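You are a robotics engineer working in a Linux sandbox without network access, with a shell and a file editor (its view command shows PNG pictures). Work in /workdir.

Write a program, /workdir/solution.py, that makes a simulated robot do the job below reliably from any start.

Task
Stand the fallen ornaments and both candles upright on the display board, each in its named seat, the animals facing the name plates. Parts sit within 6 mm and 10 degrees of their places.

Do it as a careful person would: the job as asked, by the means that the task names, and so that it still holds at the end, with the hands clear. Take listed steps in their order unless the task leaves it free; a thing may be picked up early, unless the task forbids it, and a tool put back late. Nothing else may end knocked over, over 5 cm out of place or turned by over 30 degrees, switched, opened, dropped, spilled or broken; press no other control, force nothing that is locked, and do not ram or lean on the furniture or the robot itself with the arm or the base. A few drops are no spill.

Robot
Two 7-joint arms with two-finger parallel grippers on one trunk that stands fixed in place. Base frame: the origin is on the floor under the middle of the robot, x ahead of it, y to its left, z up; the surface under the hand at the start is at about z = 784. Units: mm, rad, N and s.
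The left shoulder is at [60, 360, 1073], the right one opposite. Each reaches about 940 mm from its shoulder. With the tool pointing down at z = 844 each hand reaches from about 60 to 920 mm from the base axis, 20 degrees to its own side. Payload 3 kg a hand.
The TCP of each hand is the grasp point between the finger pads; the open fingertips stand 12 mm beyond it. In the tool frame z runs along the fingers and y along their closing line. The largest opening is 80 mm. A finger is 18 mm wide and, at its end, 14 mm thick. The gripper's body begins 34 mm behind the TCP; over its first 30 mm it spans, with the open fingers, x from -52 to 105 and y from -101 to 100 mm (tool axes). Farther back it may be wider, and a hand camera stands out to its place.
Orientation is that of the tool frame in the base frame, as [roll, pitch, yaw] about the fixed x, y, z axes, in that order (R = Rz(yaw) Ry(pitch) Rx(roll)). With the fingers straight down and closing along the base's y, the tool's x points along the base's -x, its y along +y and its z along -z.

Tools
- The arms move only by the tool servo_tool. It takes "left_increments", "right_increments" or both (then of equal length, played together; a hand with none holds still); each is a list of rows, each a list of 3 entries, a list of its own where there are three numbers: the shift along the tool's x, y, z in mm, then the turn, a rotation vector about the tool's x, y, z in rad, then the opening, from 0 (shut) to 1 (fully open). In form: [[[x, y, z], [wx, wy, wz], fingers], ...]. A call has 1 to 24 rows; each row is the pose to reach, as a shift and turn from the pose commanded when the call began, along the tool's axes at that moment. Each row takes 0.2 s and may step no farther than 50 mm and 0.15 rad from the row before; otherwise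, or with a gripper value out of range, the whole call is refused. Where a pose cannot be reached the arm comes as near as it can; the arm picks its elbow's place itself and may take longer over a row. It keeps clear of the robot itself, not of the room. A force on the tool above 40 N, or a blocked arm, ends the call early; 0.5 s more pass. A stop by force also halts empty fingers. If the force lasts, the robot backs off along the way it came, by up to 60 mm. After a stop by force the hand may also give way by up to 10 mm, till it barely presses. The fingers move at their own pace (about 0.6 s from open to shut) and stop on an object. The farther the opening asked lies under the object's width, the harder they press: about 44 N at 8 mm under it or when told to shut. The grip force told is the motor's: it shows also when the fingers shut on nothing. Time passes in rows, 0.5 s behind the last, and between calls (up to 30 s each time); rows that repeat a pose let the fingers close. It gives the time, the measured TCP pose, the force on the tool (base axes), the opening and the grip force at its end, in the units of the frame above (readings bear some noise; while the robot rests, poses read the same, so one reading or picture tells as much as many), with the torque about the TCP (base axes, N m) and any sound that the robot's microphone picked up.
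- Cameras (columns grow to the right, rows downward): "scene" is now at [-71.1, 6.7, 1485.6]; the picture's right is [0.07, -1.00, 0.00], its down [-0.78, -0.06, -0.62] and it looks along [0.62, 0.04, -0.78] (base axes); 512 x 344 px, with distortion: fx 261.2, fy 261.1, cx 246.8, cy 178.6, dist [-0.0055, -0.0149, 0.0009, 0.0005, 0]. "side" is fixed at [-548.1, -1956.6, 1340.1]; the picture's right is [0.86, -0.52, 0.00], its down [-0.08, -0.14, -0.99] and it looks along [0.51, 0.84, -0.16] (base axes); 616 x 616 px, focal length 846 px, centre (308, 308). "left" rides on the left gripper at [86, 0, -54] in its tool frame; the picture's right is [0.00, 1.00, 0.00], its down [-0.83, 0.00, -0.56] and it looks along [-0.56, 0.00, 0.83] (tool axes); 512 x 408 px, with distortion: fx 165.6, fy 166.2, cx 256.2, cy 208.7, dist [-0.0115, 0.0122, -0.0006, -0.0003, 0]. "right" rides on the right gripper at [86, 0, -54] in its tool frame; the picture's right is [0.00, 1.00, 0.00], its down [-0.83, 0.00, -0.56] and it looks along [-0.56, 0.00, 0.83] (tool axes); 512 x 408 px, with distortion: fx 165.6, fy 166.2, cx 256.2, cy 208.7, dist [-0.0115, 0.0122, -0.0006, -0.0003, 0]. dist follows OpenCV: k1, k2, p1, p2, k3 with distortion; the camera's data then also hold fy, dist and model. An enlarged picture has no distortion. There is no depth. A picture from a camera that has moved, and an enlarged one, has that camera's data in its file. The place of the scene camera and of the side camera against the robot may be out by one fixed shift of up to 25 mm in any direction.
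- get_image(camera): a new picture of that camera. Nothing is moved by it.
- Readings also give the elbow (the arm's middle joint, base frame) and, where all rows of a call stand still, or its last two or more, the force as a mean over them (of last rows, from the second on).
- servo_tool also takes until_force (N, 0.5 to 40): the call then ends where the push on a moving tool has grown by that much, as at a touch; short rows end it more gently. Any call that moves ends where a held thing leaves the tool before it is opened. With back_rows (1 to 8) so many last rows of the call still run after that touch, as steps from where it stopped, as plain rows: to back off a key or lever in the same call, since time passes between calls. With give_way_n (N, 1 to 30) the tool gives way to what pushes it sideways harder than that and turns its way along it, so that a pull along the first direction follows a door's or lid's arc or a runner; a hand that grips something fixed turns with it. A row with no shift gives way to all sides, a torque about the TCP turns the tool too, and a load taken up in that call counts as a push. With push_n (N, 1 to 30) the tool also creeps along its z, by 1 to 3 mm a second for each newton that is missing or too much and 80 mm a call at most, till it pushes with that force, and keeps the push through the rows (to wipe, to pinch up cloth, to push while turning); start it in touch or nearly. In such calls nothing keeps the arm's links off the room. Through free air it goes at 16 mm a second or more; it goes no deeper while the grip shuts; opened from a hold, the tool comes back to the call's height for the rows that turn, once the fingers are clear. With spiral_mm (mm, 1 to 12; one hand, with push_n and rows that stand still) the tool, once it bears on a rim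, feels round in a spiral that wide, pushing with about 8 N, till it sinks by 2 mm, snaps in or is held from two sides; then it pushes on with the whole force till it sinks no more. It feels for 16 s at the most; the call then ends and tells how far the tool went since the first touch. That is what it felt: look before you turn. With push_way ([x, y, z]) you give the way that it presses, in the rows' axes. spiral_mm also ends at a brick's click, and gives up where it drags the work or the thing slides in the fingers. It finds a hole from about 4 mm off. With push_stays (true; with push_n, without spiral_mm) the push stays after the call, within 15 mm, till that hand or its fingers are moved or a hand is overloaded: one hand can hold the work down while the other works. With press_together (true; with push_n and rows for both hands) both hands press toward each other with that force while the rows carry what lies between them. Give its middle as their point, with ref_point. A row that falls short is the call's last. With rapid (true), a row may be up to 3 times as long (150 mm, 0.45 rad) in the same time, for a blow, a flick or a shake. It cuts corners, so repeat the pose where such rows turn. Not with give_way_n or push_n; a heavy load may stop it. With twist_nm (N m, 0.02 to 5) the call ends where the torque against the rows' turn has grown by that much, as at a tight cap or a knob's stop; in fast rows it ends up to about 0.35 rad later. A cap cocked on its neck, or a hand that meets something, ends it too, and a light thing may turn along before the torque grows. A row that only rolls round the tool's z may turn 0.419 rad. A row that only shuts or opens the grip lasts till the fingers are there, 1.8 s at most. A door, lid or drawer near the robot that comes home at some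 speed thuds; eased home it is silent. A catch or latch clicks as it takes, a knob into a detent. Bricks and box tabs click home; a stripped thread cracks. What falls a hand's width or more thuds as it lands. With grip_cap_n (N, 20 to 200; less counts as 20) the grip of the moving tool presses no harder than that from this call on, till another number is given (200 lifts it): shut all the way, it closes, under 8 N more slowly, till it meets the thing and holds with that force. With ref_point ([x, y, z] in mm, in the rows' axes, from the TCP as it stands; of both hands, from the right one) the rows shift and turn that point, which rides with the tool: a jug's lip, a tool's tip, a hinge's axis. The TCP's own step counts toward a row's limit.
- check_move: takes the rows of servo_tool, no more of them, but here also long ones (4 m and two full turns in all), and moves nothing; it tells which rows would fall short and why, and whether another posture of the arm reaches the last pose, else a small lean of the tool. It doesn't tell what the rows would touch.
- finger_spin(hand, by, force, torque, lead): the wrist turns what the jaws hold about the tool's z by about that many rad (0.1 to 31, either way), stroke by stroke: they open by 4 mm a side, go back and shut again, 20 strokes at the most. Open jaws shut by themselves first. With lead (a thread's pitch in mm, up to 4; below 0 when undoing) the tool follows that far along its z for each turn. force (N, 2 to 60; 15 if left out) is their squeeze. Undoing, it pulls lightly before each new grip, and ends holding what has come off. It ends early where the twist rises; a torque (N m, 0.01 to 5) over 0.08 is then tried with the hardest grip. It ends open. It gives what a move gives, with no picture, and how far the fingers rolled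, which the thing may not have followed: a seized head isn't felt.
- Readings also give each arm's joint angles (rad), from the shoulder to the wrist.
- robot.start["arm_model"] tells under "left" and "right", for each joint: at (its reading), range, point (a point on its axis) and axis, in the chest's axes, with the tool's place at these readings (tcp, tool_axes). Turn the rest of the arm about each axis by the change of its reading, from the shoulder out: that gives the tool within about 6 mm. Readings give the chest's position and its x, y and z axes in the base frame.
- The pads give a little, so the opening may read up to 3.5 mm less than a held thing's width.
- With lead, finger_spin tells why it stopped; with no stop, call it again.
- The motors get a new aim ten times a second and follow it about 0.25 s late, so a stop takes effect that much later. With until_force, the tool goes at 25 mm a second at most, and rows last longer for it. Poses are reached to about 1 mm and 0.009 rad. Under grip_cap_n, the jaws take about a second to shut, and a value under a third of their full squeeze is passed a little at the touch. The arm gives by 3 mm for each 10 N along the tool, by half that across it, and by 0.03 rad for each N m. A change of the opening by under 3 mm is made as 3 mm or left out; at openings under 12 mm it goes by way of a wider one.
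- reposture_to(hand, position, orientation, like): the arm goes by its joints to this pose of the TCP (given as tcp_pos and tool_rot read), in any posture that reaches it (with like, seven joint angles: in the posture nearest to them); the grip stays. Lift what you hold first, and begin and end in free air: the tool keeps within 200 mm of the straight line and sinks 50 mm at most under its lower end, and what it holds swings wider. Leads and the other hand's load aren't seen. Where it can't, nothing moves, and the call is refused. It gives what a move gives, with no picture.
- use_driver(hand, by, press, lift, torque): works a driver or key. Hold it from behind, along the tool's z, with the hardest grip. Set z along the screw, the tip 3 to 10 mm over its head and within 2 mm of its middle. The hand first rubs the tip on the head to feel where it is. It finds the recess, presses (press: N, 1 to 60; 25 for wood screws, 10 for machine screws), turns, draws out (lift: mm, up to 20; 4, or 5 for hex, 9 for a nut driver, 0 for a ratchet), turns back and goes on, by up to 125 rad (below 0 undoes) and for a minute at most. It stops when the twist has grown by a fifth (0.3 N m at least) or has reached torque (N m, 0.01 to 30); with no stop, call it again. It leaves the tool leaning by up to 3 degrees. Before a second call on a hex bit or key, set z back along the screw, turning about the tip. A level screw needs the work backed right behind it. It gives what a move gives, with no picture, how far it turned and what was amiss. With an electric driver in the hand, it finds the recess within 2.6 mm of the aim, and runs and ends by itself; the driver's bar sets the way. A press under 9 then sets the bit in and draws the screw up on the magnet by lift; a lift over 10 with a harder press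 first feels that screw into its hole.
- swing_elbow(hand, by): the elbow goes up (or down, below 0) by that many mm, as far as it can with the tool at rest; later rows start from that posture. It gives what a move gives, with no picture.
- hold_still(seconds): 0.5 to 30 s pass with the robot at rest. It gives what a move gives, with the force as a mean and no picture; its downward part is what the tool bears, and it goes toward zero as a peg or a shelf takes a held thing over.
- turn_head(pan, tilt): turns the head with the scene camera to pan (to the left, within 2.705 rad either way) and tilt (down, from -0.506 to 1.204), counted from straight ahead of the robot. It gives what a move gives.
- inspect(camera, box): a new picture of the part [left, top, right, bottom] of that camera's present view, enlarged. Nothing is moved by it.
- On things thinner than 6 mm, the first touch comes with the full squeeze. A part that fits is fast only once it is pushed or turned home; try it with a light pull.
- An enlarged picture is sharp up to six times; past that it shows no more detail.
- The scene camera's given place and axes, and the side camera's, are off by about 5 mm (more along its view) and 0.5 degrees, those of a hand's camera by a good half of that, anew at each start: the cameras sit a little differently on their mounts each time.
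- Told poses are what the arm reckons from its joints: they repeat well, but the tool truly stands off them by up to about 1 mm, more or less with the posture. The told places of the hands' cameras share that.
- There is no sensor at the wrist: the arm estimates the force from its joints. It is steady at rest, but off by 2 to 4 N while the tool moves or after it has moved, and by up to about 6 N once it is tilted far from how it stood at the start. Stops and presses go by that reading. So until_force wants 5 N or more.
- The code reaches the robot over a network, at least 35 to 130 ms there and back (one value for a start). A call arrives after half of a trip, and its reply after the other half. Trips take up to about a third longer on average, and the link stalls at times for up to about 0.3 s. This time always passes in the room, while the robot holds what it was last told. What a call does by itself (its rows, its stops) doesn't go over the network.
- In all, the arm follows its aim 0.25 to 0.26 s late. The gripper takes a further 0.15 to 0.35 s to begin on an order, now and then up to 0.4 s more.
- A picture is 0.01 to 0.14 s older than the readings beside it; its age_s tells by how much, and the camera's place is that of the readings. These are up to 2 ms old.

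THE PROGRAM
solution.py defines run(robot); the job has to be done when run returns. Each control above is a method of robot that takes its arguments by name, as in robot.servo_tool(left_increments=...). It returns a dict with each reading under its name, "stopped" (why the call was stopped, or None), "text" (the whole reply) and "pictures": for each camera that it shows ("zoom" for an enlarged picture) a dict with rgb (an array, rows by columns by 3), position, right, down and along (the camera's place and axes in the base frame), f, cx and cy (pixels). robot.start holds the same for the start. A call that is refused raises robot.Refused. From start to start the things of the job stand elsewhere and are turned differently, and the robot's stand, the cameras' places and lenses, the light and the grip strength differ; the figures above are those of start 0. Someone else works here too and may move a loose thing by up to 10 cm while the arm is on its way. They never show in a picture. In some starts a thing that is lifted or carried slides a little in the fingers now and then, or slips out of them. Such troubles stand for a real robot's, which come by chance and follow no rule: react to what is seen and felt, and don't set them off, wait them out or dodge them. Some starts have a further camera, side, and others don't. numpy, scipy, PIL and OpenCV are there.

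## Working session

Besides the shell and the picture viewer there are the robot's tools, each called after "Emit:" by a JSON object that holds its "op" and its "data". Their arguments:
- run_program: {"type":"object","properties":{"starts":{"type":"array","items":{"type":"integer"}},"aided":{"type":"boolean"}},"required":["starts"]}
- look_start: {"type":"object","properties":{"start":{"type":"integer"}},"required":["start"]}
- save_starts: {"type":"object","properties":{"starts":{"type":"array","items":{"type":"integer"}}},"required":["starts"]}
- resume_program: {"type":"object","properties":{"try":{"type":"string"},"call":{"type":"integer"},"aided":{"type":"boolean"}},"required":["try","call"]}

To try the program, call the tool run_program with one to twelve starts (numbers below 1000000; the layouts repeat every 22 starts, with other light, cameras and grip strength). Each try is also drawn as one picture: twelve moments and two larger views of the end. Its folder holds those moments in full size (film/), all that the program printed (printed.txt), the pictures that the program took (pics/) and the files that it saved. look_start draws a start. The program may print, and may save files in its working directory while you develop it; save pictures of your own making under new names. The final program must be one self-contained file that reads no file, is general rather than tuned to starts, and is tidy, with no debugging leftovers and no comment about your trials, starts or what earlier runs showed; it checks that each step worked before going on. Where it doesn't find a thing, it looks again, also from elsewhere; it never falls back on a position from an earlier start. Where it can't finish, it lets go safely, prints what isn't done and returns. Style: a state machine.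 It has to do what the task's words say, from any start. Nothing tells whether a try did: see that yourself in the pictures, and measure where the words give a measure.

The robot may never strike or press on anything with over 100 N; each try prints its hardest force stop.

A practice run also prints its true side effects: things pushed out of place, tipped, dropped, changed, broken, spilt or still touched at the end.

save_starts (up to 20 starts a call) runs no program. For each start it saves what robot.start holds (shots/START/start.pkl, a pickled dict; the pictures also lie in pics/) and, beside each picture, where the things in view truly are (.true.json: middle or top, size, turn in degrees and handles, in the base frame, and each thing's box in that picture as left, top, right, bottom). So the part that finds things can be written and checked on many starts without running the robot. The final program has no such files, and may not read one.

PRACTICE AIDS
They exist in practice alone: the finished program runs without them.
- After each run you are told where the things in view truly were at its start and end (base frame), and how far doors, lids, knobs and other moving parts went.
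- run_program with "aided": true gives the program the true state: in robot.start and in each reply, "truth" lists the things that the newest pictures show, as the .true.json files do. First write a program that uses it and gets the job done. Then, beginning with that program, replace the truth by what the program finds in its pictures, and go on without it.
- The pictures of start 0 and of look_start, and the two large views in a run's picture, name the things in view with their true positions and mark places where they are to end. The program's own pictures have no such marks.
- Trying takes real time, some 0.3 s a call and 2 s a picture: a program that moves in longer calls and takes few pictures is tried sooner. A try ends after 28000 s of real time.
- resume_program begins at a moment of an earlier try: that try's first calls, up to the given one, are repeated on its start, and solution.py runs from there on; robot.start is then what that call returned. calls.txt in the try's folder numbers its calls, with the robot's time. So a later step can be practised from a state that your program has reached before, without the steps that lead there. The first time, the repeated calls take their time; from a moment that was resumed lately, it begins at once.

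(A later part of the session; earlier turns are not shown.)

```bash
cd /workdir && cat src/52_board.py src/54_finder.py src/60_cell.py
```

```text
# --------------------------------------------------------- finding the board

WOOD_RISES, LIGHT_FALLS = np.array([0, 2.0, 0]), np.array([-0.6, 0, 0])


def border(centre, half, is_round=False):
    """Points on the border of a rectangle or circle of the board, with their outward normals."""
    if is_round:
        angles = np.arange(40) * math.pi / 20
        normals = np.column_stack([np.cos(angles), np.sin(angles), 0 * angles])
        return centre + normals * half[0], normals
    sides = [(normal, along * t) for normal, along in ((X, Y), (-X, Y), (Y, X), (-Y, X)) for t in np.linspace(-0.75, 0.75, 10)]
    normals, spread = np.array(sides).transpose(1, 0, 2)
    return centre + (normals + spread) * (*half, 0), normals


def board_edges(board, eye, seats=SEATS):
    """Borders of the name plates and of the felt that shows in the seats: points, normals and kinds of edge."""
    points, normals, kinds = [], [], []
    for seat in seats:
        rim, outward = border(seat.centre, seat.half, seat.round)
        wall_shows = ((apply(inverse(board), eye) - rim) * outward).sum(1) < 0
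        plate, around = border(np.array([PLATE_X, seat.centre[1], PLATE_Z]), PLATE_HALF)
        points += [rim - np.outer(wall_shows, Z * FELT_DEPTH), plate]
        normals += [outward, around]
        kinds += [WOOD_RISES] * len(rim) + [LIGHT_FALLS] * len(plate)
    points, normals = apply(board, np.vstack(points)), np.vstack(normals) @ board[:3, :3].T
    return points, unit(np.cross(np.cross(Z, normals), eye - points)), np.array(kinds)


def match_board(view, near, reach, yaws, cell_size):
    """The board's frame where its drawing fits the picture best, and the correlation there."""
    def grid(half):
        x, y = np.meshgrid(*[np.arange(-n, n + 1) * cell_size for n in (half // cell_size)], indexing="ij")
        return np.dstack([x, y, 0 * x])

    drawn = grid(BOARD_HALF + 14)
    drawing = np.zeros(drawn.shape[:2] + (2,), np.float32)
    drawing[(np.abs(drawn[..., :2]) < BOARD_HALF).all(2)] = (0.4, 0.2)
    for seat in SEATS:
        offset = (drawn - seat.centre)[..., :2] / seat.half
        drawing[np.linalg.norm(offset, 2 if seat.round else np.inf, axis=2) < 1] = (-0.2, 0)
        drawing[(np.abs(drawn[..., :2] - (PLATE_X, seat.centre[1])) < PLATE_HALF).all(2)] = (0.1, 0.35)
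    ground, best = grid(BOARD_HALF + 14 + reach), (-1, None)
    for yaw in yaws:
        frame = near @ pose(turn(Z, yaw))
        points = apply(frame, ground.reshape(-1, 3)).reshape(ground.shape)
        seen = view.inside(points).astype(np.float32)
        tones = view.sample(view.tones, points)
        tones = np.dstack([tones[..., 1], -tones[..., 2] - 0.1]) * seen[..., None]
        product, energy, drawn_energy = (cv2.matchTemplate(a, b, cv2.TM_CCORR) for a, b in (
            (tones, drawing), ((tones ** 2).sum(2), np.ones_like(drawing[..., 0])), (seen, (drawing ** 2).sum(2))))
        scores = product / np.sqrt(np.abs(energy * drawn_energy) + 0.01 * (drawing ** 2).sum() ** 2)
        row, column = np.unravel_index(scores.argmax(), scores.shape)
        if scores.max() > best[0]:
            best = scores.max(), frame @ pose(None, ground[row, column] - drawn[0, 0])
    return best[1], best[0]


def calibrate(board, views, board_play, camera_play, screens=()):
    """Fits the board's frame and the cameras' errors to the edges in all views.

    A play says how far (mm, then rad) each is expected to be off. Returns the board and the share of edges met.
    """
    cameras = list(dict.fromkeys(view.camera for view in views))
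    before = [camera.error for camera in cameras]
    plays = np.concatenate([board_play] + [camera_play] * len(cameras) + [(0.6,) * 3 + (0.0003,) * 3] * len(views))
    first, change = board, np.zeros(len(plays))
    for reach in (8, 5, 3, 2, 2, 1.5):
        rows, wanted, met = [np.diag(1 / plays)], [-change / plays], []
        for number, view in enumerate(views):
            points, normals, kinds = board_edges(board, view.eye)
            seen = view.sees(points, screens)
            if seen.sum() < 20:
                continue
            points, normals = points[seen], normals[seen]
            offsets, clearness = view.edges(points, normals, reach, kinds[seen])
            row = np.zeros((len(points), len(plays)))
            row[:, :6] = sensitivity(board, points, normals)
            own = 6 * (1 + len(cameras) + number)
            for column in (6 + 6 * cameras.index(view.camera), own):
                row[:, column:column + 6] = -sensitivity(view.frame, points, normals)
            offsets -= row[:, own:own + 6] @ change[own:own + 6]
            weights = robust(offsets, clearness, reach, 80) / 0.3
            rows.append(row * weights[:, None])
            wanted.append(offsets * weights)
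            met.append((clearness > 0.5) & (np.abs(offsets) < 1))
        change += np.linalg.lstsq(np.vstack(rows), np.concatenate(wanted), rcond=None)[0]
        board = first @ twist(change[:6])
        for camera, error, part in zip(cameras, before, change[6:].reshape(-1, 6)):
            camera.error = error @ twist(part)
    return board, np.concatenate(met).mean() if met else 0.0


# -------------------------------------------------------- finding the things

LYING_PLAY = np.array([30, 30, 2.5, 0.1, 0.1, 0.5])
STANDING_PLAY = np.array([30, 30, 2.0, 0.004, 0.004, 0.5])
HELD_PLAY = np.array([4, 1.5, 4, 0.08, 0.15, 0.08])
SEATED_PLAY = np.array([5, 5, 3, 0.06, 0.06, 0.15])
NEAR_SEARCH, WIDE_SEARCH = (6, 4, 3, 2, 1.5, 1.2), (12, 9, 6, 4, 3, 2, 1.5, 1.2)


def fit(shape, guess, views, play, screens=(), reaches=NEAR_SEARCH, pivot=None):
    """Moves a thing from the guess until its outline lies on the edges in the views.

    The play says how far it may be off along and about the axes of the pivot (mm, then rad), which
    is its centre unless given. Each view may be shifted a little too, the head's more than a hand's.
    """
    plays = np.concatenate([play] + [[0.5 if view.camera.hand else 2.5] * 3 for view in views])
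    pivot = pose(None, apply(guess, shape.centre)) if pivot is None else pivot
    axes, frame, change = pivot[:3, :3], guess, np.zeros(len(plays))
    for reach in reaches:
        rows, wanted = [np.diag(1 / plays)], [-change / plays]
        for number, view in enumerate(views):
            own = slice(6 + 3 * number, 9 + 3 * number)
            points, normals, mixes = visible_outline(shape, shifted(frame, change[own]), view, screens)
            if len(points) > 10:
                offsets, clearness = view.edges(points, normals, reach, mixes)
                weights = robust(offsets, clearness, reach, 40) / (0.1 + np.linalg.norm(points[0] - view.eye) / 700)
                row = np.zeros((len(points), len(plays)))
                row[:, :6], row[:, own] = sensitivity(shifted(pivot, axes @ change[:3] + change[own]), points, normals), normals
                rows.append(row * weights[:, None])
                wanted.append(offsets * weights)
        change += np.linalg.lstsq(np.vstack(rows), np.concatenate(wanted), rcond=None)[0]
        frame = pivot @ twist(change[:6]) @ inverse(pivot) @ guess
    return tool_pose(frame[:3, 3], frame[:3, 2], guess[:3, 1]) if shape.discs else frame


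def is_upright(frame):
    return frame[2, 2] > math.cos(12 * DEG)


def levelled(frame):
    """The nearest pose that stands exactly upright."""
    return tool_pose(frame[:3, 3], Z, frame[:3, 1])


def fit_resting(shape, guess, views, screens, reaches=NEAR_SEARCH):
    guess, play = (levelled(guess), STANDING_PLAY) if is_upright(guess) else (guess, LYING_PLAY)
    return fit(shape, guess, views, play, screens, reaches)


def visible_outline(shape, frame, view, screens):
    if np.linalg.norm(apply(frame, shape.centre) - view.eye) < shape.radius + 5:
        return np.zeros((3, 0, 3))
    points, normals, kinds = shape.outline(frame, view.eye)
    leaves = move_balls(frame, shape.foliage)
    seen = view.sees(points, [*screens, leaves]) & ~view.camera.cell.in_board(points)
    return points[seen], normals[seen], np.array([OUTWARD_MIXES.get(kind, (0, 0, 0)) for kind in kinds[seen]]).reshape(-1, 3)


def agreement(shape, frame, view, screens=()):
    """How well the picture bears out a pose, from 0 to 1: by edges on the outline and by colour within it."""
    points, normals, mixes = visible_outline(shape, frame, view, screens)
    if len(points) < 25:
        return 0.0
    slack = max(0.8, np.linalg.norm(points[0] - view.eye) / view.focal)
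    offsets, clearness = view.edges(points, normals, 3 * slack, mixes)
    on_edges = np.mean(np.minimum(1, 1.5 * clearness) * np.exp(-0.5 * (offsets / slack) ** 2))
    return float((0.65 * on_edges + 0.35 * colour_match(shape, frame, view, screens, on_edges)) * min(1, len(points) / 70))


def colour_match(shape, frame, view, screens, otherwise):
    """How well the shape's sign colour fills the parts that should have it, and keeps to them."""
    centre, cell_size = apply(frame, shape.centre), shape.radius / 25
    if shape.leafy:
        leaves = apply(frame, shape.foliage[:, :3])
        leaves = leaves[view.sees(leaves)]
        return min(1, 1.5 * view.sample(view.tint(shape.sign), leaves[None]).mean()) if len(leaves) else otherwise
    sight, distance = looking(view.eye, centre), np.linalg.norm(centre - view.eye)
    drawing = sketch(shape, inverse(sight) @ frame, distance / cell_size, 35)
    plane = picture_plane(sight, distance, cell_size, 35)
    seen = view.sees(plane, screens) & ndimage.binary_dilation(drawing, iterations=6)
    own = np.isin(drawing, [number + 1 for number, (colour, _) in enumerate(shape.parts) if colour == shape.sign]) & seen
    if own.sum() < 30:
        return otherwise
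    tint = view.sample(view.tint(shape.sign), plane)
    return math.sqrt(min(1, 1.6 * tint[own].mean())) * (tint[own].sum() + 1) / (tint[seen].sum() + 1)


def picture_plane(sight, distance, cell_size, half):
    """A square grid of points across a sight line."""
    steps = np.arange(-half, half + 1) * cell_size
    plane = np.dstack([*np.meshgrid(steps, steps), np.full((len(steps),) * 2, distance)])
    return apply(sight, plane.reshape(-1, 3)).reshape(plane.shape)


def spots(view, shape):
    """Sight lines to the places where the picture has the shape's sign colour, the strongest first."""
    size = 0.3 * view.focal * (150 if shape.leafy else shape.least_width) / view.distance
    chance = cv2.GaussianBlur(cv2.resize(view.tint(shape.sign), None, fx=0.25, fy=0.25, interpolation=cv2.INTER_AREA), (0, 0), size / 4)
    peaks = np.argwhere((chance == ndimage.maximum_filter(chance, int(size) + 3)) & (chance > 0.15))
    peaks = peaks[np.argsort(-chance[tuple(peaks.T)])]
    rays = np.column_stack([(peaks[:, ::-1] * 4 + 1.5 - view.middle) / view.focal, np.ones(len(peaks))])
    return unit(rays) @ view.frame[:3, :3].T


def slopes_doubled(image, full):
    """Edge directions with doubled angles, so that their sense does not count; edges of 'full' strength give 1."""
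    across, down = (cv2.Sobel(image, cv2.CV_32F, *way).reshape(image.shape[:2] + (-1,)) / 8 for way in ((1, 0), (0, 1)))
    doubled = np.dstack([(across ** 2 - down ** 2).sum(2), (2 * across * down).sum(2)])
    return doubled / (np.linalg.norm(doubled, axis=2, keepdims=True) + full ** 2)


def sketch(shape, local, scale, half):
    """Draws the thing as seen along z: for each pixel, the number of the part that shows (0 for none)."""
    corners = shape.silhouettes(local, 16)[0]
    pieces = [(one[:, 2].mean(), number + 1, one) for number, one in enumerate(corners)]
    pieces += [(0, len(corners) + 2, rim) for rim in shape.disc_rims(local, np.zeros(3))]
    circle = np.array([(math.cos(angle), math.sin(angle), 0) for angle in np.arange(10) * math.pi / 5])
    pieces += [(ball[2], len(corners) + 1, ball[:3] + circle * ball[3]) for ball in move_balls(local, shape.foliage)]
    drawing = np.zeros((2 * half + 1,) * 2, np.uint8)
    for _, number, one in sorted(pieces, key=lambda piece: -piece[0]):
        pixels = one[:, :2] / np.maximum(one[:, 2:], 5) * scale + half
        cv2.fillConvexPoly(drawing, (pixels * 8).astype(np.int32), number, shift=3)
    return drawing


def slid(frame, anchor, eye, ray, normal):
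    """The pose slid across the plane with this normal until its point 'anchor' lies on the sight line."""
    point = apply(frame, anchor)
    return shifted(frame, eye + ray * ((point - eye) @ normal) / (ray @ normal) - point)


def best_matches(view, shape, frames, anchor, normal, screens, count):
    """Slides each pose to where its sketch matches the picture, and returns those that match best.

    The poses start with their anchors on one sight line.
    """
    leafy = shape.leafy
    cell_size, slack = (4.0, 20) if leafy else (2.0, 13)
    half = int((np.linalg.norm(shape.balls[:, :3] - anchor, axis=1) + shape.balls[:, 3]).max() / cell_size) + 5
    middle = apply(np.array(frames), anchor).mean(0)
    sight, distance = looking(view.eye, middle), np.linalg.norm(middle - view.eye)
    plane = picture_plane(sight, distance, cell_size, half + slack)
    seen = view.sees(plane, screens).astype(np.float32)
    blur = max(0.5, 0.4 * cell_size * view.focal / distance)
    colours = [colour for colour, _ in shape.parts] + [shape.sign] + ["pale"] * bool(shape.discs)
    tints = {colour: view.sample(cv2.GaussianBlur(view.tint(colour), (0, 0), blur), plane) for colour in set(colours)}
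    gains = {colour: (tint - 0.35) * seen * (1 if colour == shape.sign else 0.4) for colour, tint in tints.items()}
    tones = view.sample(cv2.GaussianBlur(view.tones, (0, 0), blur), plane) * np.float32((1, 2.5, 2))
    slopes = slopes_doubled(tones, 0.06) * seen[..., None]
    numbers = {colour: np.array([False] + [one == colour for one in colours], np.float32) for colour in gains}
    found = []
    for frame in frames:
        drawing = sketch(shape, inverse(sight) @ frame, distance / cell_size, half)
        body = ((drawing > 0) & (drawing != len(shape.parts) + 1)).astype(np.float32)
        contour = slopes_doubled(cv2.GaussianBlur(body, (0, 0), 0.9), 0.15)
        scores = cv2.matchTemplate(slopes, contour, cv2.TM_CCORR) * (6 if leafy else 1)
        for colour, gain in gains.items():
            scores += cv2.matchTemplate(gain, numbers[colour][drawing], cv2.TM_CCORR)
        row, column = np.unravel_index(scores.argmax(), scores.shape)
        found.append((scores.max(), slid(frame, anchor, view.eye, plane[row + half, column + half] - view.eye, normal)))
    chosen = []
    for _, frame in sorted(found, key=lambda one: -one[0]):
        if len(chosen) < count and all(departs(frame, other, 8, 14, shape.centre) for other in chosen):
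            chosen.append(frame)
    return chosen


def resting_guesses(view, shape, place, ground, screens):
    """The ways for the thing to lie about this place that match the picture best."""
    frames = [slid(shape.resting(turn(Z, yaw) @ rest, Z * ground), shape.sign_centre, view.eye, place - view.eye, Z)
              for rest in shape.rests
              for yaw in range(0, 360 // (shape.folds if abs(rest[2, 2]) > 0.99 and not shape.leafy else 1), 10)]
    return best_matches(view, shape, frames, shape.sign_centre, Z, screens, 6)


def held_guesses(view, shape, believed, pads, screens):
    """The ways for the thing to have swung and slid between the pads that match the picture best."""
    frames = [pads @ pose(turn(Y, swing)) @ inverse(pads) @ believed for swing in range(-40, 41, 8)]
    return best_matches(view, shape, frames, apply(inverse(believed), pads[:3, 3]), pads[:3, 1], screens, 3)


# ------------------------------------------------------- what the robot knows

class Thing:
    """One thing of the job. Its pose is None while it is held or has not been found."""

    def __init__(self, name):
        self.name, self.shape = name, SHAPES[name]
        self.pose = self.picked_at = self.seat = None
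        self.picks = self.shifts = self.setbacks = 0

    @property
    def balls(self):
        return move_balls(self.pose, self.shape.balls)

    @property
    def centre(self):
        return apply(self.pose, self.shape.centre)


class Cell:
    """The robot with its latest readings, and the places of everything round it."""

    def __init__(self, robot):
        self.robot, self.readings = robot, dict(robot.start)
        self.hands = {name: Hand(self, name) for name in HANDS}
        self.cameras = {name: Camera(self, name) for name in HANDS + ("scene",)}
        self.things = [Thing(name) for name in ORDER]
        self.freshener = None
        self.board = None

    def call(self, control, **arguments):
        try:
            reply = getattr(self.robot, control)(**arguments)
        except self.robot.Refused as refusal:
            raise Refusal(f"{control} was refused: {refusal}") from None
        self.readings.update(reply)
        return reply

    def park_hands(self):
        """Takes both hands out of the way, first the one that came last."""
        for hand in sorted(self.hands.values(), key=lambda hand: -hand.travelled):
            hand.park()

    def on_board(self, points):
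        return (np.abs(apply(inverse(self.board), points)[..., :2]) < BOARD_HALF).all(-1)

    def in_board(self, points):
        return self.on_board(points) & (points[:, 2] < self.board[2, 3] + 1)

    def on_table(self, point):
        place = apply(inverse(self.board), point)[:2]
        return any((place > low).all() and (place < high).all() for low, high in TABLE_TOP)

    def ground(self, point):
        """About the height of what a thing at this place lies on."""
        return self.board[2, 3] - (2 if self.on_board(point) else BOARD_THICKNESS - 2)

    def placed(self, without=None):
        return [thing for thing in self.things if thing.pose is not None and thing is not without]

    def free_seats(self, thing):
        taken = [other.seat for other in self.things if other is not thing]
        return [seat for seat in SEATS if seat.name == thing.name and seat not in taken]

    def screens(self, without=None):
        """The balls of everything that stands on the table."""
        freshener = [] if self.freshener is None else [move_balls(self.freshener, FRESHENER)]
        return [thing.balls for thing in self.placed(without)] + freshener

    def obstacles(self, hand=None, without=None, parked=False, more=()):
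        """The room and the placed things, and for a given hand the other arm, as it stands or parked."""
        boxes = [(self.board, low, high) for low, high in FURNITURE] + [(np.eye(4), *ROBOT_STAND), *more]
        balls = [one + (0, 0, 0, 2) for one in self.screens(without)]
        if self.freshener is None:
            boxes.append((self.board, *BEHIND_BOARD))
        if hand:
            other_boxes, other_balls = hand.other.solid(hand.other.home if parked else None)
            boxes, balls = boxes + other_boxes, balls + other_balls
        return Obstacles(boxes, balls)
```

```bash
cd /workdir && cat src/62_reach.py src/64_survey.py src/66_search.py
```

```text
# ------------------------------------------------------------------ reaching

class Reach:
    """A hand's way to a goal: through free air to the entry, and straight on from there.

    The planners add what it is for: the thing's place at the goal, the grasp on it and its purpose,
    the seat, or the other hand's reach to take the thing over.
    """

    def __init__(self, hand, way, joints, cost, number):
        self.hand, self.entry, self.goal = hand, way[0], way[-1]
        self.joints, self.cost, self.number = joints, cost, number
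        self.place = self.grasp = self.purpose = self.seat = self.takes = None

    def enter(self):
        self.hand.travel(self.joints[0], self.entry)


def crowding(gaps, least, ample):
    """What it costs to pass this close to something; under the least gap it cannot be done."""
    return np.where(gaps < least, np.inf, 2 * (np.maximum(0, ample - gaps) / (ample - least)) ** 2)


def reaches(hand, ways, costs, obstacles, limit=192):
    """Yields those of the ways (n, k, 4, 4) that the arm can follow, roughly the cheapest first."""
    order, waiting = np.argsort(costs)[:min(limit, np.isfinite(costs).sum())], []
    while len(order):
        batch, order = order[:24], order[24:]
        joints, effort = hand.arm.postures(ways[batch, -1])
        links = hand.arm.outline(joints.reshape(-1, 7))[1]
        effort += crowding(obstacles.ball_gap(links), 10, 45).reshape(effort.shape)
        effort += costs[batch, None] + 0.06 * np.abs(joints - hand.joints).sum(2)
        effort += 3 * (np.abs(joints[:, :, None] - hand.shunned).max(3) < 0.4).sum(2)
        for number, postures, efforts in zip(batch, joints, effort):
            waiting += [(efforts[k], number, postures[k]) for k in np.argsort(efforts)[:min(3, np.isfinite(efforts).sum())]]
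        waiting.sort(key=lambda one: one[0])
        while waiting and (not len(order) or waiting[0][0] < costs[order[0]] + 1):
            cost, number, posture = waiting.pop(0)
            path = hand.arm.follow(posture, ways[number])
            if path is None:
                continue
            tools, links = hand.arm.outline(path)
            own = ball_gaps(move_balls(tools, np.vstack([Gripper.at(OPENING).points, WRIST_BALLS])), hand.arm.column)
            if obstacles.ball_gap(links).min() > 8 and own.min() > 20:
                waiting = [one for one in waiting if one[1] != number]
                yield Reach(hand, ways[number], path, cost, number)


def viewpoints(hand, target, attitudes, distances):
    """Tool poses from which the hand's camera looks at the target; an attitude is (yaw, lean)."""
    mount = hand.cell.cameras[hand.name].mount
    tools = [hanging((0, 0, 0), yaw, lean) for yaw, lean in attitudes]
    return np.array([shifted(tool, target - apply(tool @ mount, Z * distance)) for distance in distances for tool in tools])


def plan_view(hand, points, distance, obstacles, screens, toll, leans):
    """A reach for a clear view of the points. The toll gives the costs of the ways (n, 3) from them to the eye."""
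    target = points.mean(0)
    tools = viewpoints(hand, target, itertools.product(range(0, 360, 20), leans), (distance, distance + 60, distance + 130))
    eyes = apply(tools, hand.cell.cameras[hand.name].mount[:3, 3])
    costs = crowding(obstacles.hand_gap(tools, hand.width), 20, 45) + np.linalg.norm(eyes - target, axis=1) / 120
    costs += toll(unit(eyes - target)) + [6 * screens.hide(eye, points).mean() for eye in eyes]
    return next(reaches(hand, tools[:, None], costs, obstacles), None)


def plan_look(hand, points, distance, earlier=(), subject=None):
    """A reach for a view from above, and from another side than the earlier eyes had."""
    def toll(ways):
        apart = np.arccos(np.clip(ways @ unit(np.reshape(earlier, (-1, 3)) - points.mean(0)).T, -1, 1)) / DEG
        return np.maximum(0, 0.7 - ways[:, 2]) * 4 + np.maximum(0, 50 - apart).sum(1) / 12

    cell = hand.cell
    leaves = [move_balls(subject.pose, subject.shape.foliage)] if subject else []
    screens = Obstacles([(np.eye(4), *ROBOT_STAND)], [hand.arm.column, *cell.screens(subject), *leaves])
    return plan_view(hand, points, distance, cell.obstacles(hand, parked=True), screens, toll, (0, 20, -20, 40))


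def plan_watch(holder, goal):
    """A reach for the other hand to watch from the side while the holder sets its load down and draws back."""
    cell, shape, tools = holder.cell, holder.load.shape, np.array([shifted(goal, Z * 16), goal, backed(goal, 35), backed(goal, 70)])
    path, room = holder.arm.follow(holder.joints, tools), cell.obstacles(holder.other)
    if path is None:
        return None
    solids = [holder.solid(joints, holder.grasp.opening) for joints in path]
    obstacles = Obstacles(room.boxes.boxes + [box for boxes, _ in solids for box in boxes],
                          [room.balls] + [one for _, balls in solids for one in balls])
    frame = tools[0] @ inverse(holder.grasp.tool)
    screens = Obstacles(solids[0][0], holder.solid(path[0], gripper=False)[1] + cell.screens() + [move_balls(frame, shape.foliage)])
    return plan_view(holder.other, shape.landmarks(frame), 200, obstacles, screens,
                     lambda ways: 5 * (1 - np.abs(ways @ goal[:3, 1])), (0, 15, 30, 42))


# ---------------------------------------------------- looking round the table

BOARD_PLAY = (30, 30, 3, 0.0002, 0.0002, 0.05)
NEARBY_PLAY = (2, 2, 0.5, 0.0002, 0.0002, 0.003)
FIXED = (0.01,) * 3 + (0.00001,) * 3


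def spot_board(cell):
    """Finds the board roughly with the head's camera. If that fails, the head turns and the hands draw back."""
    scene, (pan, tilt) = cell.cameras["scene"], cell.readings["head pan, tilt"]
    for draw_back in (False, True):
        for hand in cell.hands.values() if draw_back else ():
            hand.line(shifted(hand.tool, (min(0, 300 - hand.tool[0, 3]), 0, max(0, 1080 - hand.tool[2, 3]))), touch=TOUCH_N)
        for aside in (0, 0.35, -0.35):
            if abs(cell.readings["head pan, tilt"][0] - pan - aside) > 0.05:
                cell.call("turn_head", pan=pan + aside, tilt=tilt)
                scene.adopt(cell.call("get_image", camera="scene")["pictures"]["scene"])
            near = pose(None, (550, 0, TABLE_HEIGHT + BOARD_THICKNESS))
            board, score = match_board(scene.look(), near, 300, range(-24, 25, 3), 5)
            if score > 0.6:
                return board
    raise Trouble("the display board is not to be seen")


def board_balls(board, ys, radius):
    return move_balls(board, np.array([(0, y, 0, radius) for y in ys], float))


def measure_cast(view, board):
    """The camera's colour cast, from the bare table in front of the board."""
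    points = apply(board, [(x, y, -BOARD_THICKNESS) for x in range(-150, -80, 10) for y in range(-330, 331, 15)])
    points = points[view.sees(points)]
    if len(points) > 15:
        view.camera.cast[1:] = np.clip(np.median(view.sample(view.tones, points[None])[0], 0) - TABLE_TONE, -0.12, 0.12)[1:]


def board_views(hand):
    """Pictures of the board from several sides, taken with the hand's camera."""
    cell, views = hand.cell, []
    side = math.copysign(110, hand.arm.shoulder[1])
    for yaw, lean in ((0, 0), (0, 25), (80, 0), (170, -15), (-80, 0)):
        attitudes = [(yaw + more, lean) for more in (0, 15, -15)]
        tools = np.vstack([viewpoints(hand, apply(cell.board, (x, side, 0)), attitudes, (230, 270, 320)) for x in (-10, -70)])
        obstacles = cell.obstacles(hand)
        costs = crowding(obstacles.hand_gap(tools, hand.width), 25, 45) + np.arange(len(tools)) / 10
        reach = next(reaches(hand, tools[:, None], costs, obstacles), None)
        if reach:
            reach.enter()
            views.append(cell.cameras[hand.name].look(board_balls(cell.board, (side - 130, side + 130), 100)))
            if len(views) == 1:
                board, score = match_board(views[0], cell.board, 60, range(-4, 5), 3)
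                cell.board = board if score > 0.5 else cell.board
                measure_cast(views[0], cell.board)
    return views


def align_cameras(cell):
    """Finds the board exactly, and by it the errors in the mounts of all three cameras."""
    scene = cell.cameras["scene"]
    cell.board = spot_board(cell)
    views = []
    for hand in cell.hands.values():
        hand.other.park()
        views += board_views(hand)
        hand.park()
    cell.board, met = calibrate(cell.board, views, BOARD_PLAY, (4, 4, 4, 0.007, 0.007, 0.007), cell.screens())
    if met < 0.6:
        raise Trouble("the hands' cameras do not make out the board")
    whole = scene.look(board_balls(cell.board, (-300, 300), 130))
    seen, _ = match_board(whole, cell.board, 70, range(-3, 4), 3)
    scene.error = inverse(scene.mount) @ shifted(scene.frame, (cell.board - seen)[:3, 3])
    views = [scene.look(board_balls(cell.board, (y,), 100)) for y in (-220, 0, 220)]
    calibrate(cell.board, views, FIXED, (15, 15, 15, 0.009, 0.009, 0.009), cell.screens())
    measure_cast(whole, cell.board)


GOOD, SURE, DOUBTFUL = 0.7, 0.5, 0.42
MOST_SETBACKS = 6
SEARCH_ORDER = ("flowers", "tiger", "spray", "candle", "lion", "panda", "rhino")


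def zoom_on(camera, shape, frame):
    """An enlarged picture of a thing. Over the board, the picture's place is set true by the board's edges."""
    cell, pot_alone = camera.cell, shape.leafy and camera.hand
    view = camera.look([(*apply(frame, Z * 40), 100) if pot_alone else (*apply(frame, shape.centre), shape.radius + 35)])
    if cell.on_board(frame[:3, 3]):
        board, met = calibrate(cell.board, [view], NEARBY_PLAY, FIXED, cell.screens() + [move_balls(frame, shape.balls)])
        if met > 0.6:
            view.told = cell.board @ inverse(board) @ view.told
    return view


def overview(cell):
    corners = [(x, y, 30, 150) for x in (-220, 300) for y in (-330, 330)] + [(345, 0, 150, 80)]
    return cell.cameras["scene"].look(move_balls(cell.board, np.array(corners, float)))


def spot_freshener(cell, view):
    """Finds the air freshener, a tall pale can behind the board that the hands must keep clear of."""
    probes = [((0, 27 * side, z), (0, 49 * side, z), 0.1) for side in (1, -1) for z in range(15, 200, 20)]
    probes += [((-12, y, z), (-out, y, 0), 0.08) for y in (-12, 0, 12) for z, out in ((6, 20), (14, 28))]
    probes += [((26, y, 208), (56, y, 212), 0.17) for y in (-12, 0, 12)]
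    inner, outer, weights = (np.array(column, float) for column in zip(*probes))
    places = apply(cell.board, [(x, y, -BOARD_THICKNESS) for x in range(100, 386, 5) for y in range(-330, 351, 5)])
    ahead = unit((places - view.eye) * (1, 1, 0))
    axes = np.stack([ahead, np.cross(Z, ahead), np.broadcast_to(Z, ahead.shape)], 1)
    inner, outer, paleness = places[:, None] + inner @ axes, places[:, None] + outer @ axes, view.tones @ np.float32((1, -2, 3))
    scores = (np.clip(view.sample(paleness, inner) - view.sample(paleness, outer), -0.4, 0.4) * view.inside(outer)) @ weights
    for thing in cell.placed():
        scores[cdist(places, apply(thing.pose, thing.shape.spheres[:, :3])).min(1) < 35] = 0
    best = (scores > scores.max() - 0.08) & (np.linalg.norm(places - places[scores.argmax()], axis=1) < 40)
    if scores.max() > 0.8:
        cell.freshener = pose(cell.board[:3, :3], places[best].mean(0))


def sightings(cell, thing, view):
    """Places on the table where the picture has the thing's colour and no other thing is known."""
    shape, places = thing.shape, []
    others = np.vstack([(0, 0, -1e4, 0)] + [move_balls(other.pose, other.shape.balls[other.shape.balls[:, 3] < 17])
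                                            for other in cell.placed(thing)])
    height = cell.board[2, 3] + (80 if shape.leafy else 5)
    for ray in spots(view, shape):
        place = view.eye + ray * (height - view.eye[2]) / min(ray[2], -0.05)
        if cell.on_table(place + shape.leafy * 60 * unit(cell.board[:3, 3] - place)) and view.sees(place[None], [others])[0]:
            places.append(place)
    return places


def identify(cell, thing, view, place):
    """How the thing would best lie about this place to explain the picture: (agreement, pose)."""
    shape, screens, found = thing.shape, cell.screens(thing), [(0.0, None)]
    place = next((seen for seen in sightings(cell, thing, view) if np.linalg.norm(seen - place) < shape.radius + 10), place)
    for guess in resting_guesses(view, shape, place, cell.ground(place), screens):
        guess = shifted(guess, Z * (cell.ground(apply(guess, shape.centre)) - cell.ground(place)))
        for reaches in (NEAR_SEARCH, WIDE_SEARCH):
            frame = fit_resting(shape, guess, [view], screens, reaches)
            if all(np.linalg.norm(apply(frame, shape.centre) - other.centre) > 28 for other in cell.placed(thing)):
                found.append((agreement(shape, frame, view, screens), frame))
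    return max(found, key=lambda one: one[0])


def search(cell, thing, view):
    """Looks for the thing in a wide picture, and more closely wherever that has its colour."""
    found = [(SURE, None)]
    for place in sightings(cell, thing, view)[:4]:
        close = view.camera.look([(*place, thing.shape.radius + 45)])
        found.append(identify(cell, thing, close, place))
        if found[-1][0] > GOOD:
            break
    thing.pose = max(found, key=lambda one: one[0])[1]


def confirm(cell, thing, view):
    """Checks that the thing is still where it was. If it has been moved, its pose is renewed or dropped."""
    shape, screens = thing.shape, cell.screens(thing)
    for closely in (False, True):
        view = zoom_on(view.camera, shape, thing.pose) if closely else view
        frame = fit_resting(shape, thing.pose, [view], screens)
        score = agreement(shape, frame, view, screens)
        if score > SURE and not departs(frame, thing.pose, 9, 12, shape.centre):
            return
    if view.sees(shape.outline(thing.pose, view.eye)[0], screens).mean() > 0.45:
        thing.pose, thing.seat = frame if score > GOOD else None, None


def sweep(cell, missing):
    """Looks for things that the head does not see from above each part of the table."""
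    for x, y in itertools.product((-170, 60, 260), (-240, 0, 240)):
        hand = cell.hands["left" if y > 0 else "right"]
        if any(thing.pose is None for thing in missing):
            hand.other.park()
            reach = plan_look(hand, apply(cell.board, [(x, y, 0)]), 330)
            if reach:
                reach.enter()
                view = cell.cameras[hand.name].look([(*apply(cell.board, (x, y, 0)), 220)])
                for thing in missing:
                    if thing.pose is None:
                        search(cell, thing, view)
    for thing in missing:
        thing.setbacks += 2 * (thing.pose is None)


def survey(cell):
    """Brings the places of all things up to date, with both hands out of the way."""
    cell.park_hands()
    view = overview(cell)
    for thing in cell.placed():
        confirm(cell, thing, view)
    for thing in sorted(cell.things, key=lambda thing: SEARCH_ORDER.index(thing.name)):
        if thing.pose is None:
            search(cell, thing, view)
    spot_freshener(cell, view)
    sweep(cell, [thing for thing in cell.things if thing.pose is None and thing.setbacks < MOST_SETBACKS])


def locate(cell, thing, views):
    """Fits a thing that rests somewhere to the views, the newest first. Older ones count as far as that one bears them out."""
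    shape, screens = thing.shape, cell.screens(thing)
    frames = [fit_resting(shape, thing.pose, views[:1], screens, reaches) for reaches in (NEAR_SEARCH, WIDE_SEARCH)]
    frames += [fit_resting(shape, nearest(seat.poses(cell.board), thing.pose), views[:1], screens)
               for seat in cell.free_seats(thing) if difference(seat.poses(cell.board)[0], thing.pose)[0] < 40]
    found = [(agreement(shape, frame, views[0], screens), frame) for frame in frames]
    if max(score for score, _ in found) < GOOD and not shape.leafy:
        score, frame = identify(cell, thing, views[0], thing.centre)
        found.append((score - 0.1, frame))
    score, frame = max(found, key=lambda one: one[0])
    if score < DOUBTFUL:
        thing.pose = thing.seat = None
        search(cell, thing, views[0].camera.look())
        raise Trouble(f"the {thing.name} is not where it was")
    for count in range(len(views), 1, -1):
        joint = [fit_resting(shape, guess, views[:count], screens, reaches)
                 for guess, reaches in ((thing.pose, NEAR_SEARCH), (frame, NEAR_SEARCH), (frame, WIDE_SEARCH))]
        scores = np.array([[agreement(shape, one, view, screens) for view in views[:count]] for one in joint])
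        best = scores.sum(1).argmax()
        if scores[best, 0] > score - 0.06:
            frame = joint[best]
            break
    thing.pose = frame


def examine(cell, thing):
    """Takes a close look at the thing with a hand's camera. Returns the views that it was fitted to."""
    shape = thing.shape
    views = [zoom_on(cell.cameras["scene"], shape, thing.pose)]
    for hand in sorted(cell.hands.values(), key=lambda hand: np.linalg.norm(hand.arm.shoulder - thing.centre)):
        reach = plan_look(hand, shape.landmarks(thing.pose), 200, [views[0].eye], thing)
        if reach:
            hand.other.park()
            reach.enter()
            views.insert(0, zoom_on(cell.cameras[hand.name], shape, thing.pose))
            break
    locate(cell, thing, views)
    return views
```

```bash
cd /workdir && cat src/70_plans.py
```

```text
# ------------------------------------------------------------------ planning

APPROACH, HOVER = 70.0, 45.0
SEAT_LEAN, POT_SEAT_LEAN = 41, 86
STANDING_HEADROOM = 6.0
PURPOSES = {"seat": 0.0, "stand": 3.0, "pass": 3.5, "lay": 14.0, "shift": 0.0}
MEETING_PLACES = ((405, 0, 885), (385, 0, 915), (385, 0, 965))


def approaches(tools):
    return np.stack([backed(tools, distance) for distance in (APPROACH, 40, 15, 0)], 1)


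def descents(tools):
    return np.stack([shifted(tools, Z * height) for height in (HOVER, 20, 0)], 1)


def clearance(obstacles, tools, opening):
    """The least clearance of the hand over each row of tool poses (n, k, 4, 4)."""
    flat = tools.reshape(-1, 4, 4)
    gaps = [obstacles.hand_gap(flat[first:first + 200], opening) for first in range(0, len(flat), 200)]
    return np.concatenate(gaps).reshape(tools.shape[:2]).min(1)


def seats_directly(shape, grasp):
    return grasp.lean <= (POT_SEAT_LEAN if shape.leafy else SEAT_LEAN) and not grasp.rough


def plan_lowering(hand, thing, grasp, places, costs, room):
    """A reach that sets the held thing down at one of the places, with this much room round it."""
    cell, tools = hand.cell, places @ grasp.tool
    obstacles, ways = cell.obstacles(hand, thing, parked=True), descents(tools)
    others = np.vstack([(0, 0, -1e4, 0), *cell.screens(thing)])
    costs = costs + crowding(clearance(obstacles, np.concatenate([ways, approaches(tools)], 1), grasp.opening), 2, 10)
    costs += crowding(obstacles.hand_gap(ways[:, 0], grasp.opening), 5, 25) / 2
    for number in np.flatnonzero(np.isfinite(costs)):
        balls = move_balls(places[number], thing.shape.balls)
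        costs[number] += crowding(ball_gaps(balls[None], others)[0], room, 2 * room + 10)
        costs[number] += crowding(obstacles.ball_gap(balls[None] + (0, 0, HOVER, 0))[0], 3, 10)
    reach = next(reaches(hand, ways, costs, obstacles, 48), None)
    if reach:
        reach.place = places[reach.number]
    return reach


def plan_seating(hand, thing, grasp):
    """A reach that sets the held thing into a free seat of its name; the reach's seat says which."""
    cell = hand.cell
    seats, places = zip(*[(seat, place) for seat in cell.free_seats(thing) for place in seat.poses(cell.board)])
    costs = np.array([grasp.lean / 30 + 0.002 * seat.centre[1] * -np.sign(hand.arm.shoulder[1]) for seat in seats])
    reach = plan_lowering(hand, thing, grasp, np.array(places), costs, 2)
    if reach:
        reach.seat = seats[reach.number]
    return reach


def plan_putting(hand, thing, grasp, rotation):
    """A reach that puts the held thing on the free table before the board, tilted as by the rotation."""
    cell, shape = hand.cell, thing.shape
    wanted = 240 if shape.leafy else np.clip(cell.free_seats(thing)[0].centre[1], -120, 120)
    sites = list(itertools.product((-150, -200), range(-240, 241, 80), range(0, 360, 30)))
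    places = np.array([cell.board @ shape.resting(turn(Z, yaw) @ rotation, (x, y, -BOARD_THICKNESS)) for x, y, yaw in sites])
    costs = np.array([abs(y - wanted) / 300 + (-150 - x) / 150 for x, y, _ in sites])
    return plan_lowering(hand, thing, grasp, places, costs, 35)


def plan_shifting(hand, thing, grasp, frame):
    """A reach that lays the thing down as it lay at this pose, but a little farther from the others."""
    def room(places):
        return ball_gaps(move_balls(np.array(places), shape.balls), others)

    cell, shape = hand.cell, thing.shape
    others, obstacles = np.vstack([(0, 0, -1e4, 0), *cell.screens(thing)]), cell.obstacles(hand, thing, parked=True)
    shifts = np.array([(x, side * y, 0) for x in (-5, -15, -30) for y in range(30, 81, 10) for side in (1, -1)], float)
    costs = np.linalg.norm(shifts, axis=1) / 150 + crowding(-shifts[:, 0], 0, 15) / 2
    places, halfway = (np.array([shifted(frame, cell.board[:3, :3] @ shift * part) for shift in shifts]) for part in (1, 0.5))
    ways, feet = approaches(places @ grasp.tool), apply(inverse(cell.board) @ places, shape.spheres[:, :3])
    costs += crowding(room(places), 5, 100) + np.where(room(halfway) < room([frame]), np.inf, 0)
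    costs += crowding(clearance(obstacles, np.concatenate([ways, shifted(halfway @ grasp.tool, Z * 12)[:, None]], 1), grasp.opening), 1, 10)
    costs += crowding((feet[..., :2] - FURNITURE[0][0][:2]).min((1, 2)), 25, 50)
    costs += crowding((np.abs(feet[..., :2]) - BOARD_HALF).max(2).min(1), 6, 12)
    reach = next(reaches(hand, ways, costs, obstacles), None)
    if reach:
        reach.place = places[reach.number]
    return reach


def mutual_gaps(one, other, relative, fine=False):
    """Gaps between two grippers, for poses (n, 4, 4) of the other in the frame of the one."""
    def gaps(gripper, frames, of):
        return gripper.boxes.distance(apply(frames, (of.fine_points if fine else of.points)[:, :3])).min(1)

    return np.minimum(gaps(one, relative, other), gaps(other, inverse(relative), one))


def passing_gap(given, taken, relative):
    """The least gap between the grippers while the taker comes in and the giver draws back."""
    coming = np.array([backed(relative, distance) for distance in (0, 12, 30, 60)])
    going = np.array([shifted(relative, Z * distance) for distance in (0, 12, 30, 60)])
    return min(mutual_gaps(Gripper.at(given.width), Gripper.at(taken.opening), coming, True).min(),
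               mutual_gaps(Gripper.at(given.opening), Gripper.at(taken.width), going, True).min())


@functools.cache
def takings(shape):
    """The grasps by which a second hand may take a thing over, as tool poses in its frame."""
    options = [(grasp, variant @ grasp.tool) for grasp in shape.grasps if seats_directly(shape, grasp)
               for variant in shape.variants(np.eye(4))]
    return [grasp for grasp, _ in options], np.array([tool for _, tool in options])


@functools.cache
def partners(shape, grasp):
    """The best grasps for taking the thing from a hand that holds it like this, with what they cost."""
    grasps, tools = takings(shape)
    relative, own = inverse(grasp.tool) @ tools, np.array([other.cost + other.lean / 30 for other in grasps])
    narrowest = Gripper.at(min(other.opening for other in grasps))
    least, found = own + crowding(mutual_gaps(Gripper.at(grasp.width), narrowest, relative), 2.5, 10), []
    for number in np.argsort(least)[:min(60, np.isfinite(least).sum())]:
        if len(found) > 3 and least[number] > found[3][0]:
            break
        other = grasps[number]
        cost = own[number] + crowding(passing_gap(grasp, other, relative[number]), 2.5, 10)
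        if np.isfinite(cost):
            found = sorted(found + [(float(cost), Grasp(tools[number], other.width, other.cost))], key=lambda one: one[0])
    return found


def meeting_poses(giver, grasp, other, upright):
    """Poses of a thing between the hands, such that each hand comes from its own side and from above."""
    ahead, side = grasp.tool[:3, 2], np.sign(giver.arm.shoulder[1])
    across = unit(other.tool[:3, 2] - ahead)
    down = -Z if upright else ahead + other.tool[:3, 2]
    own = tool_pose((grasp.tool[:3, 3] + other.tool[:3, 3]) / 2, down - across * (down @ across), across)
    attitudes = list(itertools.product((0, 30, -30, 60, -60), (0, 30, 60), (0, 25, -25)))
    frames = [pose(turn(Z, yaw) @ turn(Y, -pitch) @ turn(X, roll)) @ tool_pose((0, 0, 0), -Z, Y * side) @ inverse(own)
              for yaw, pitch, roll in attitudes]
    tolls = (0.004, 0.04, 0.02) if upright else (0.004, 0.002, 0.004)
    costs = [np.abs(attitude) @ tolls + place[2] / 100 for place in MEETING_PLACES for attitude in attitudes]
    return np.array([shifted(frame, place) for place in MEETING_PLACES for frame in frames]), np.array(costs) - min(costs)


def plan_pass(giver, thing, grasp):
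    """The giver's reach to a meeting of the hands; with it comes the taker's reach."""
    cell, taker, obstacles = giver.cell, giver.other, giver.cell.obstacles(without=thing)
    seatings = [(cost, plan_seating(taker, thing, other), other) for cost, other in partners(thing.shape, grasp)[:4]]
    for seating, other in sorted([(cost + reach.cost, other) for cost, reach, other in seatings if reach], key=lambda one: one[0]):
        frames, costs = meeting_poses(giver, grasp, other, thing.shape.leafy)
        costs += crowding(obstacles.ball_gap(move_balls(frames, thing.shape.balls)), 15, 35)
        giving, taking = approaches(frames @ grasp.tool), approaches(frames @ other.tool)
        costs += crowding(np.minimum(clearance(obstacles, giving, grasp.opening), clearance(obstacles, taking, other.opening)), 15, 35)
        costs += sum(hand.arm.postures(ways[:, -1])[1].min(1) for hand, ways in ((giver, giving), (taker, taking))) * 0.7
        for gives in itertools.islice(reaches(giver, giving, costs, obstacles, 24), 6):
            arm = giver.solid(gives.joints[-1], gripper=False)[1]
            way, arms = taking[[gives.number]], Obstacles(obstacles.boxes.boxes, [obstacles.balls, *arm])
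            takes = next(reaches(taker, way, crowding(clearance(arms, way, other.opening), 8, 20), arms), None)
            if takes and Obstacles([(np.eye(4), *ROBOT_STAND)], taker.solid(takes.joints[-1], gripper=False)[1]).hand_gap(
                    giving[gives.number], grasp.opening).min() > 8:
                gives.takes, takes.grasp = takes, other
                gives.cost = (gives.cost + takes.cost) / 2 + seating - seatings[0][0]
                return gives
    return None


def plan_onward(hand, thing, grasp, purpose, picked_at):
    if purpose == "seat":
        return plan_seating(hand, thing, grasp)
    if purpose == "pass":
        return plan_pass(hand, thing, grasp)
    if purpose == "shift":
        return plan_shifting(hand, thing, grasp, picked_at)
    return plan_putting(hand, thing, grasp, np.eye(3) if purpose == "stand" else picked_at[:3, :3])


def purpose_cost(shape, grasp, purpose):
    """How ill a grasp suits a purpose: to seat the thing, stand it up, pass it on, lay it aside or shift it."""
    if purpose == "seat":
        return grasp.lean / 30 if seats_directly(shape, grasp) else np.inf
    if purpose == "stand":
        return float(crowding(grasp.headroom, STANDING_HEADROOM, 16))
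    if purpose == "pass":
        return partners(shape, grasp)[0][0] if partners(shape, grasp) else np.inf
    return 0.0


def pick_obstacles(cell, thing):
    """What a hand must keep clear of to grip the thing, the ground that it lies on included."""
    ground = pose(None, (*thing.centre[:2], min(thing.shape.lowest(thing.pose), cell.ground(thing.centre) + 3)))
    return cell.obstacles(without=thing, more=[(ground, (-70, -70, -9), (70, 70, 0))])


def pick_options(cell, thing, rough):
    """The grasps that there is room for: each with the thing's pose that it belongs to, its way in and its cost."""
    shape, obstacles, options = thing.shape, pick_obstacles(cell, thing), []
    frames, floor = shape.variants(thing.pose), thing.shape.lowest(thing.pose)
    for grasp in [grasp for grasp in shape.grasps if rough or not grasp.rough]:
        tools = frames @ grasp.tool
        lowest = apply(tools, Gripper.at(grasp.opening).points[:, :3])[..., 2].min(1)
        options += [(grasp, frames[k], tools[k]) for k in np.flatnonzero((lowest > floor + 1) & (tools[:, 2, 2] < 0.15))]
    if not options:
        return [], [], None, np.zeros(0)
    grasps, frames, tools = zip(*options)
    ways, openings = approaches(np.array(tools)), np.array([grasp.opening for grasp in grasps])
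    costs, everything = np.array([grasp.cost for grasp in grasps]), cell.obstacles()
    for opening in set(openings):
        same = openings == opening
        passed = np.concatenate([ways[same], shifted(ways[same, -1:], Z * 30)], 1)
        costs[same] += crowding(clearance(obstacles, passed, opening), 1, 9)
        costs[same] += crowding(clearance(everything, ways[same, :1], opening), 4, 25) / 2
    return grasps, frames, ways, costs


def purpose_costs(shape, grasps, costs, purpose, bound):
    """The costs of the grasps with those of a purpose added. Passes are slow to judge, so only the likely ones are."""
    costs, totals = costs + PURPOSES[purpose], np.full(len(costs), np.inf)
    for number in np.argsort(costs)[:(costs < bound).sum()]:
        if purpose == "pass" and np.isfinite(totals).sum() > 24 and costs[number] > totals.min():
            break
        totals[number] = costs[number] + purpose_cost(shape, grasps[number], purpose)
    return totals


def plan_pick(cell, thing, purposes):
    """The best reach to grip the thing for one of the purposes; with it come its grasp and purpose."""
    grasps, frames, ways, costs = pick_options(cell, thing, "shift" in purposes)
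    best = None
    for purpose in purposes if np.isfinite(costs).any() else ():
        totals = purpose_costs(thing.shape, grasps, costs, purpose, best.cost if best else np.inf)
        for hand in cell.hands.values():
            tried = set()
            for reach in reaches(hand, ways, totals, cell.obstacles(hand, parked=True)):
                grasp = grasps[reach.number]
                if len(tried) > 8 or (best and reach.cost > best.cost):
                    break
                onward = None if grasp in tried else plan_onward(hand, thing, grasp, purpose, frames[reach.number])
                tried.add(grasp)
                if onward:
                    reach.cost += onward.cost / 2
                    reach.grasp, reach.place, reach.purpose = grasp, frames[reach.number], purpose
                    best = reach if best is None or reach.cost < best.cost else best
                    break
    return best
```

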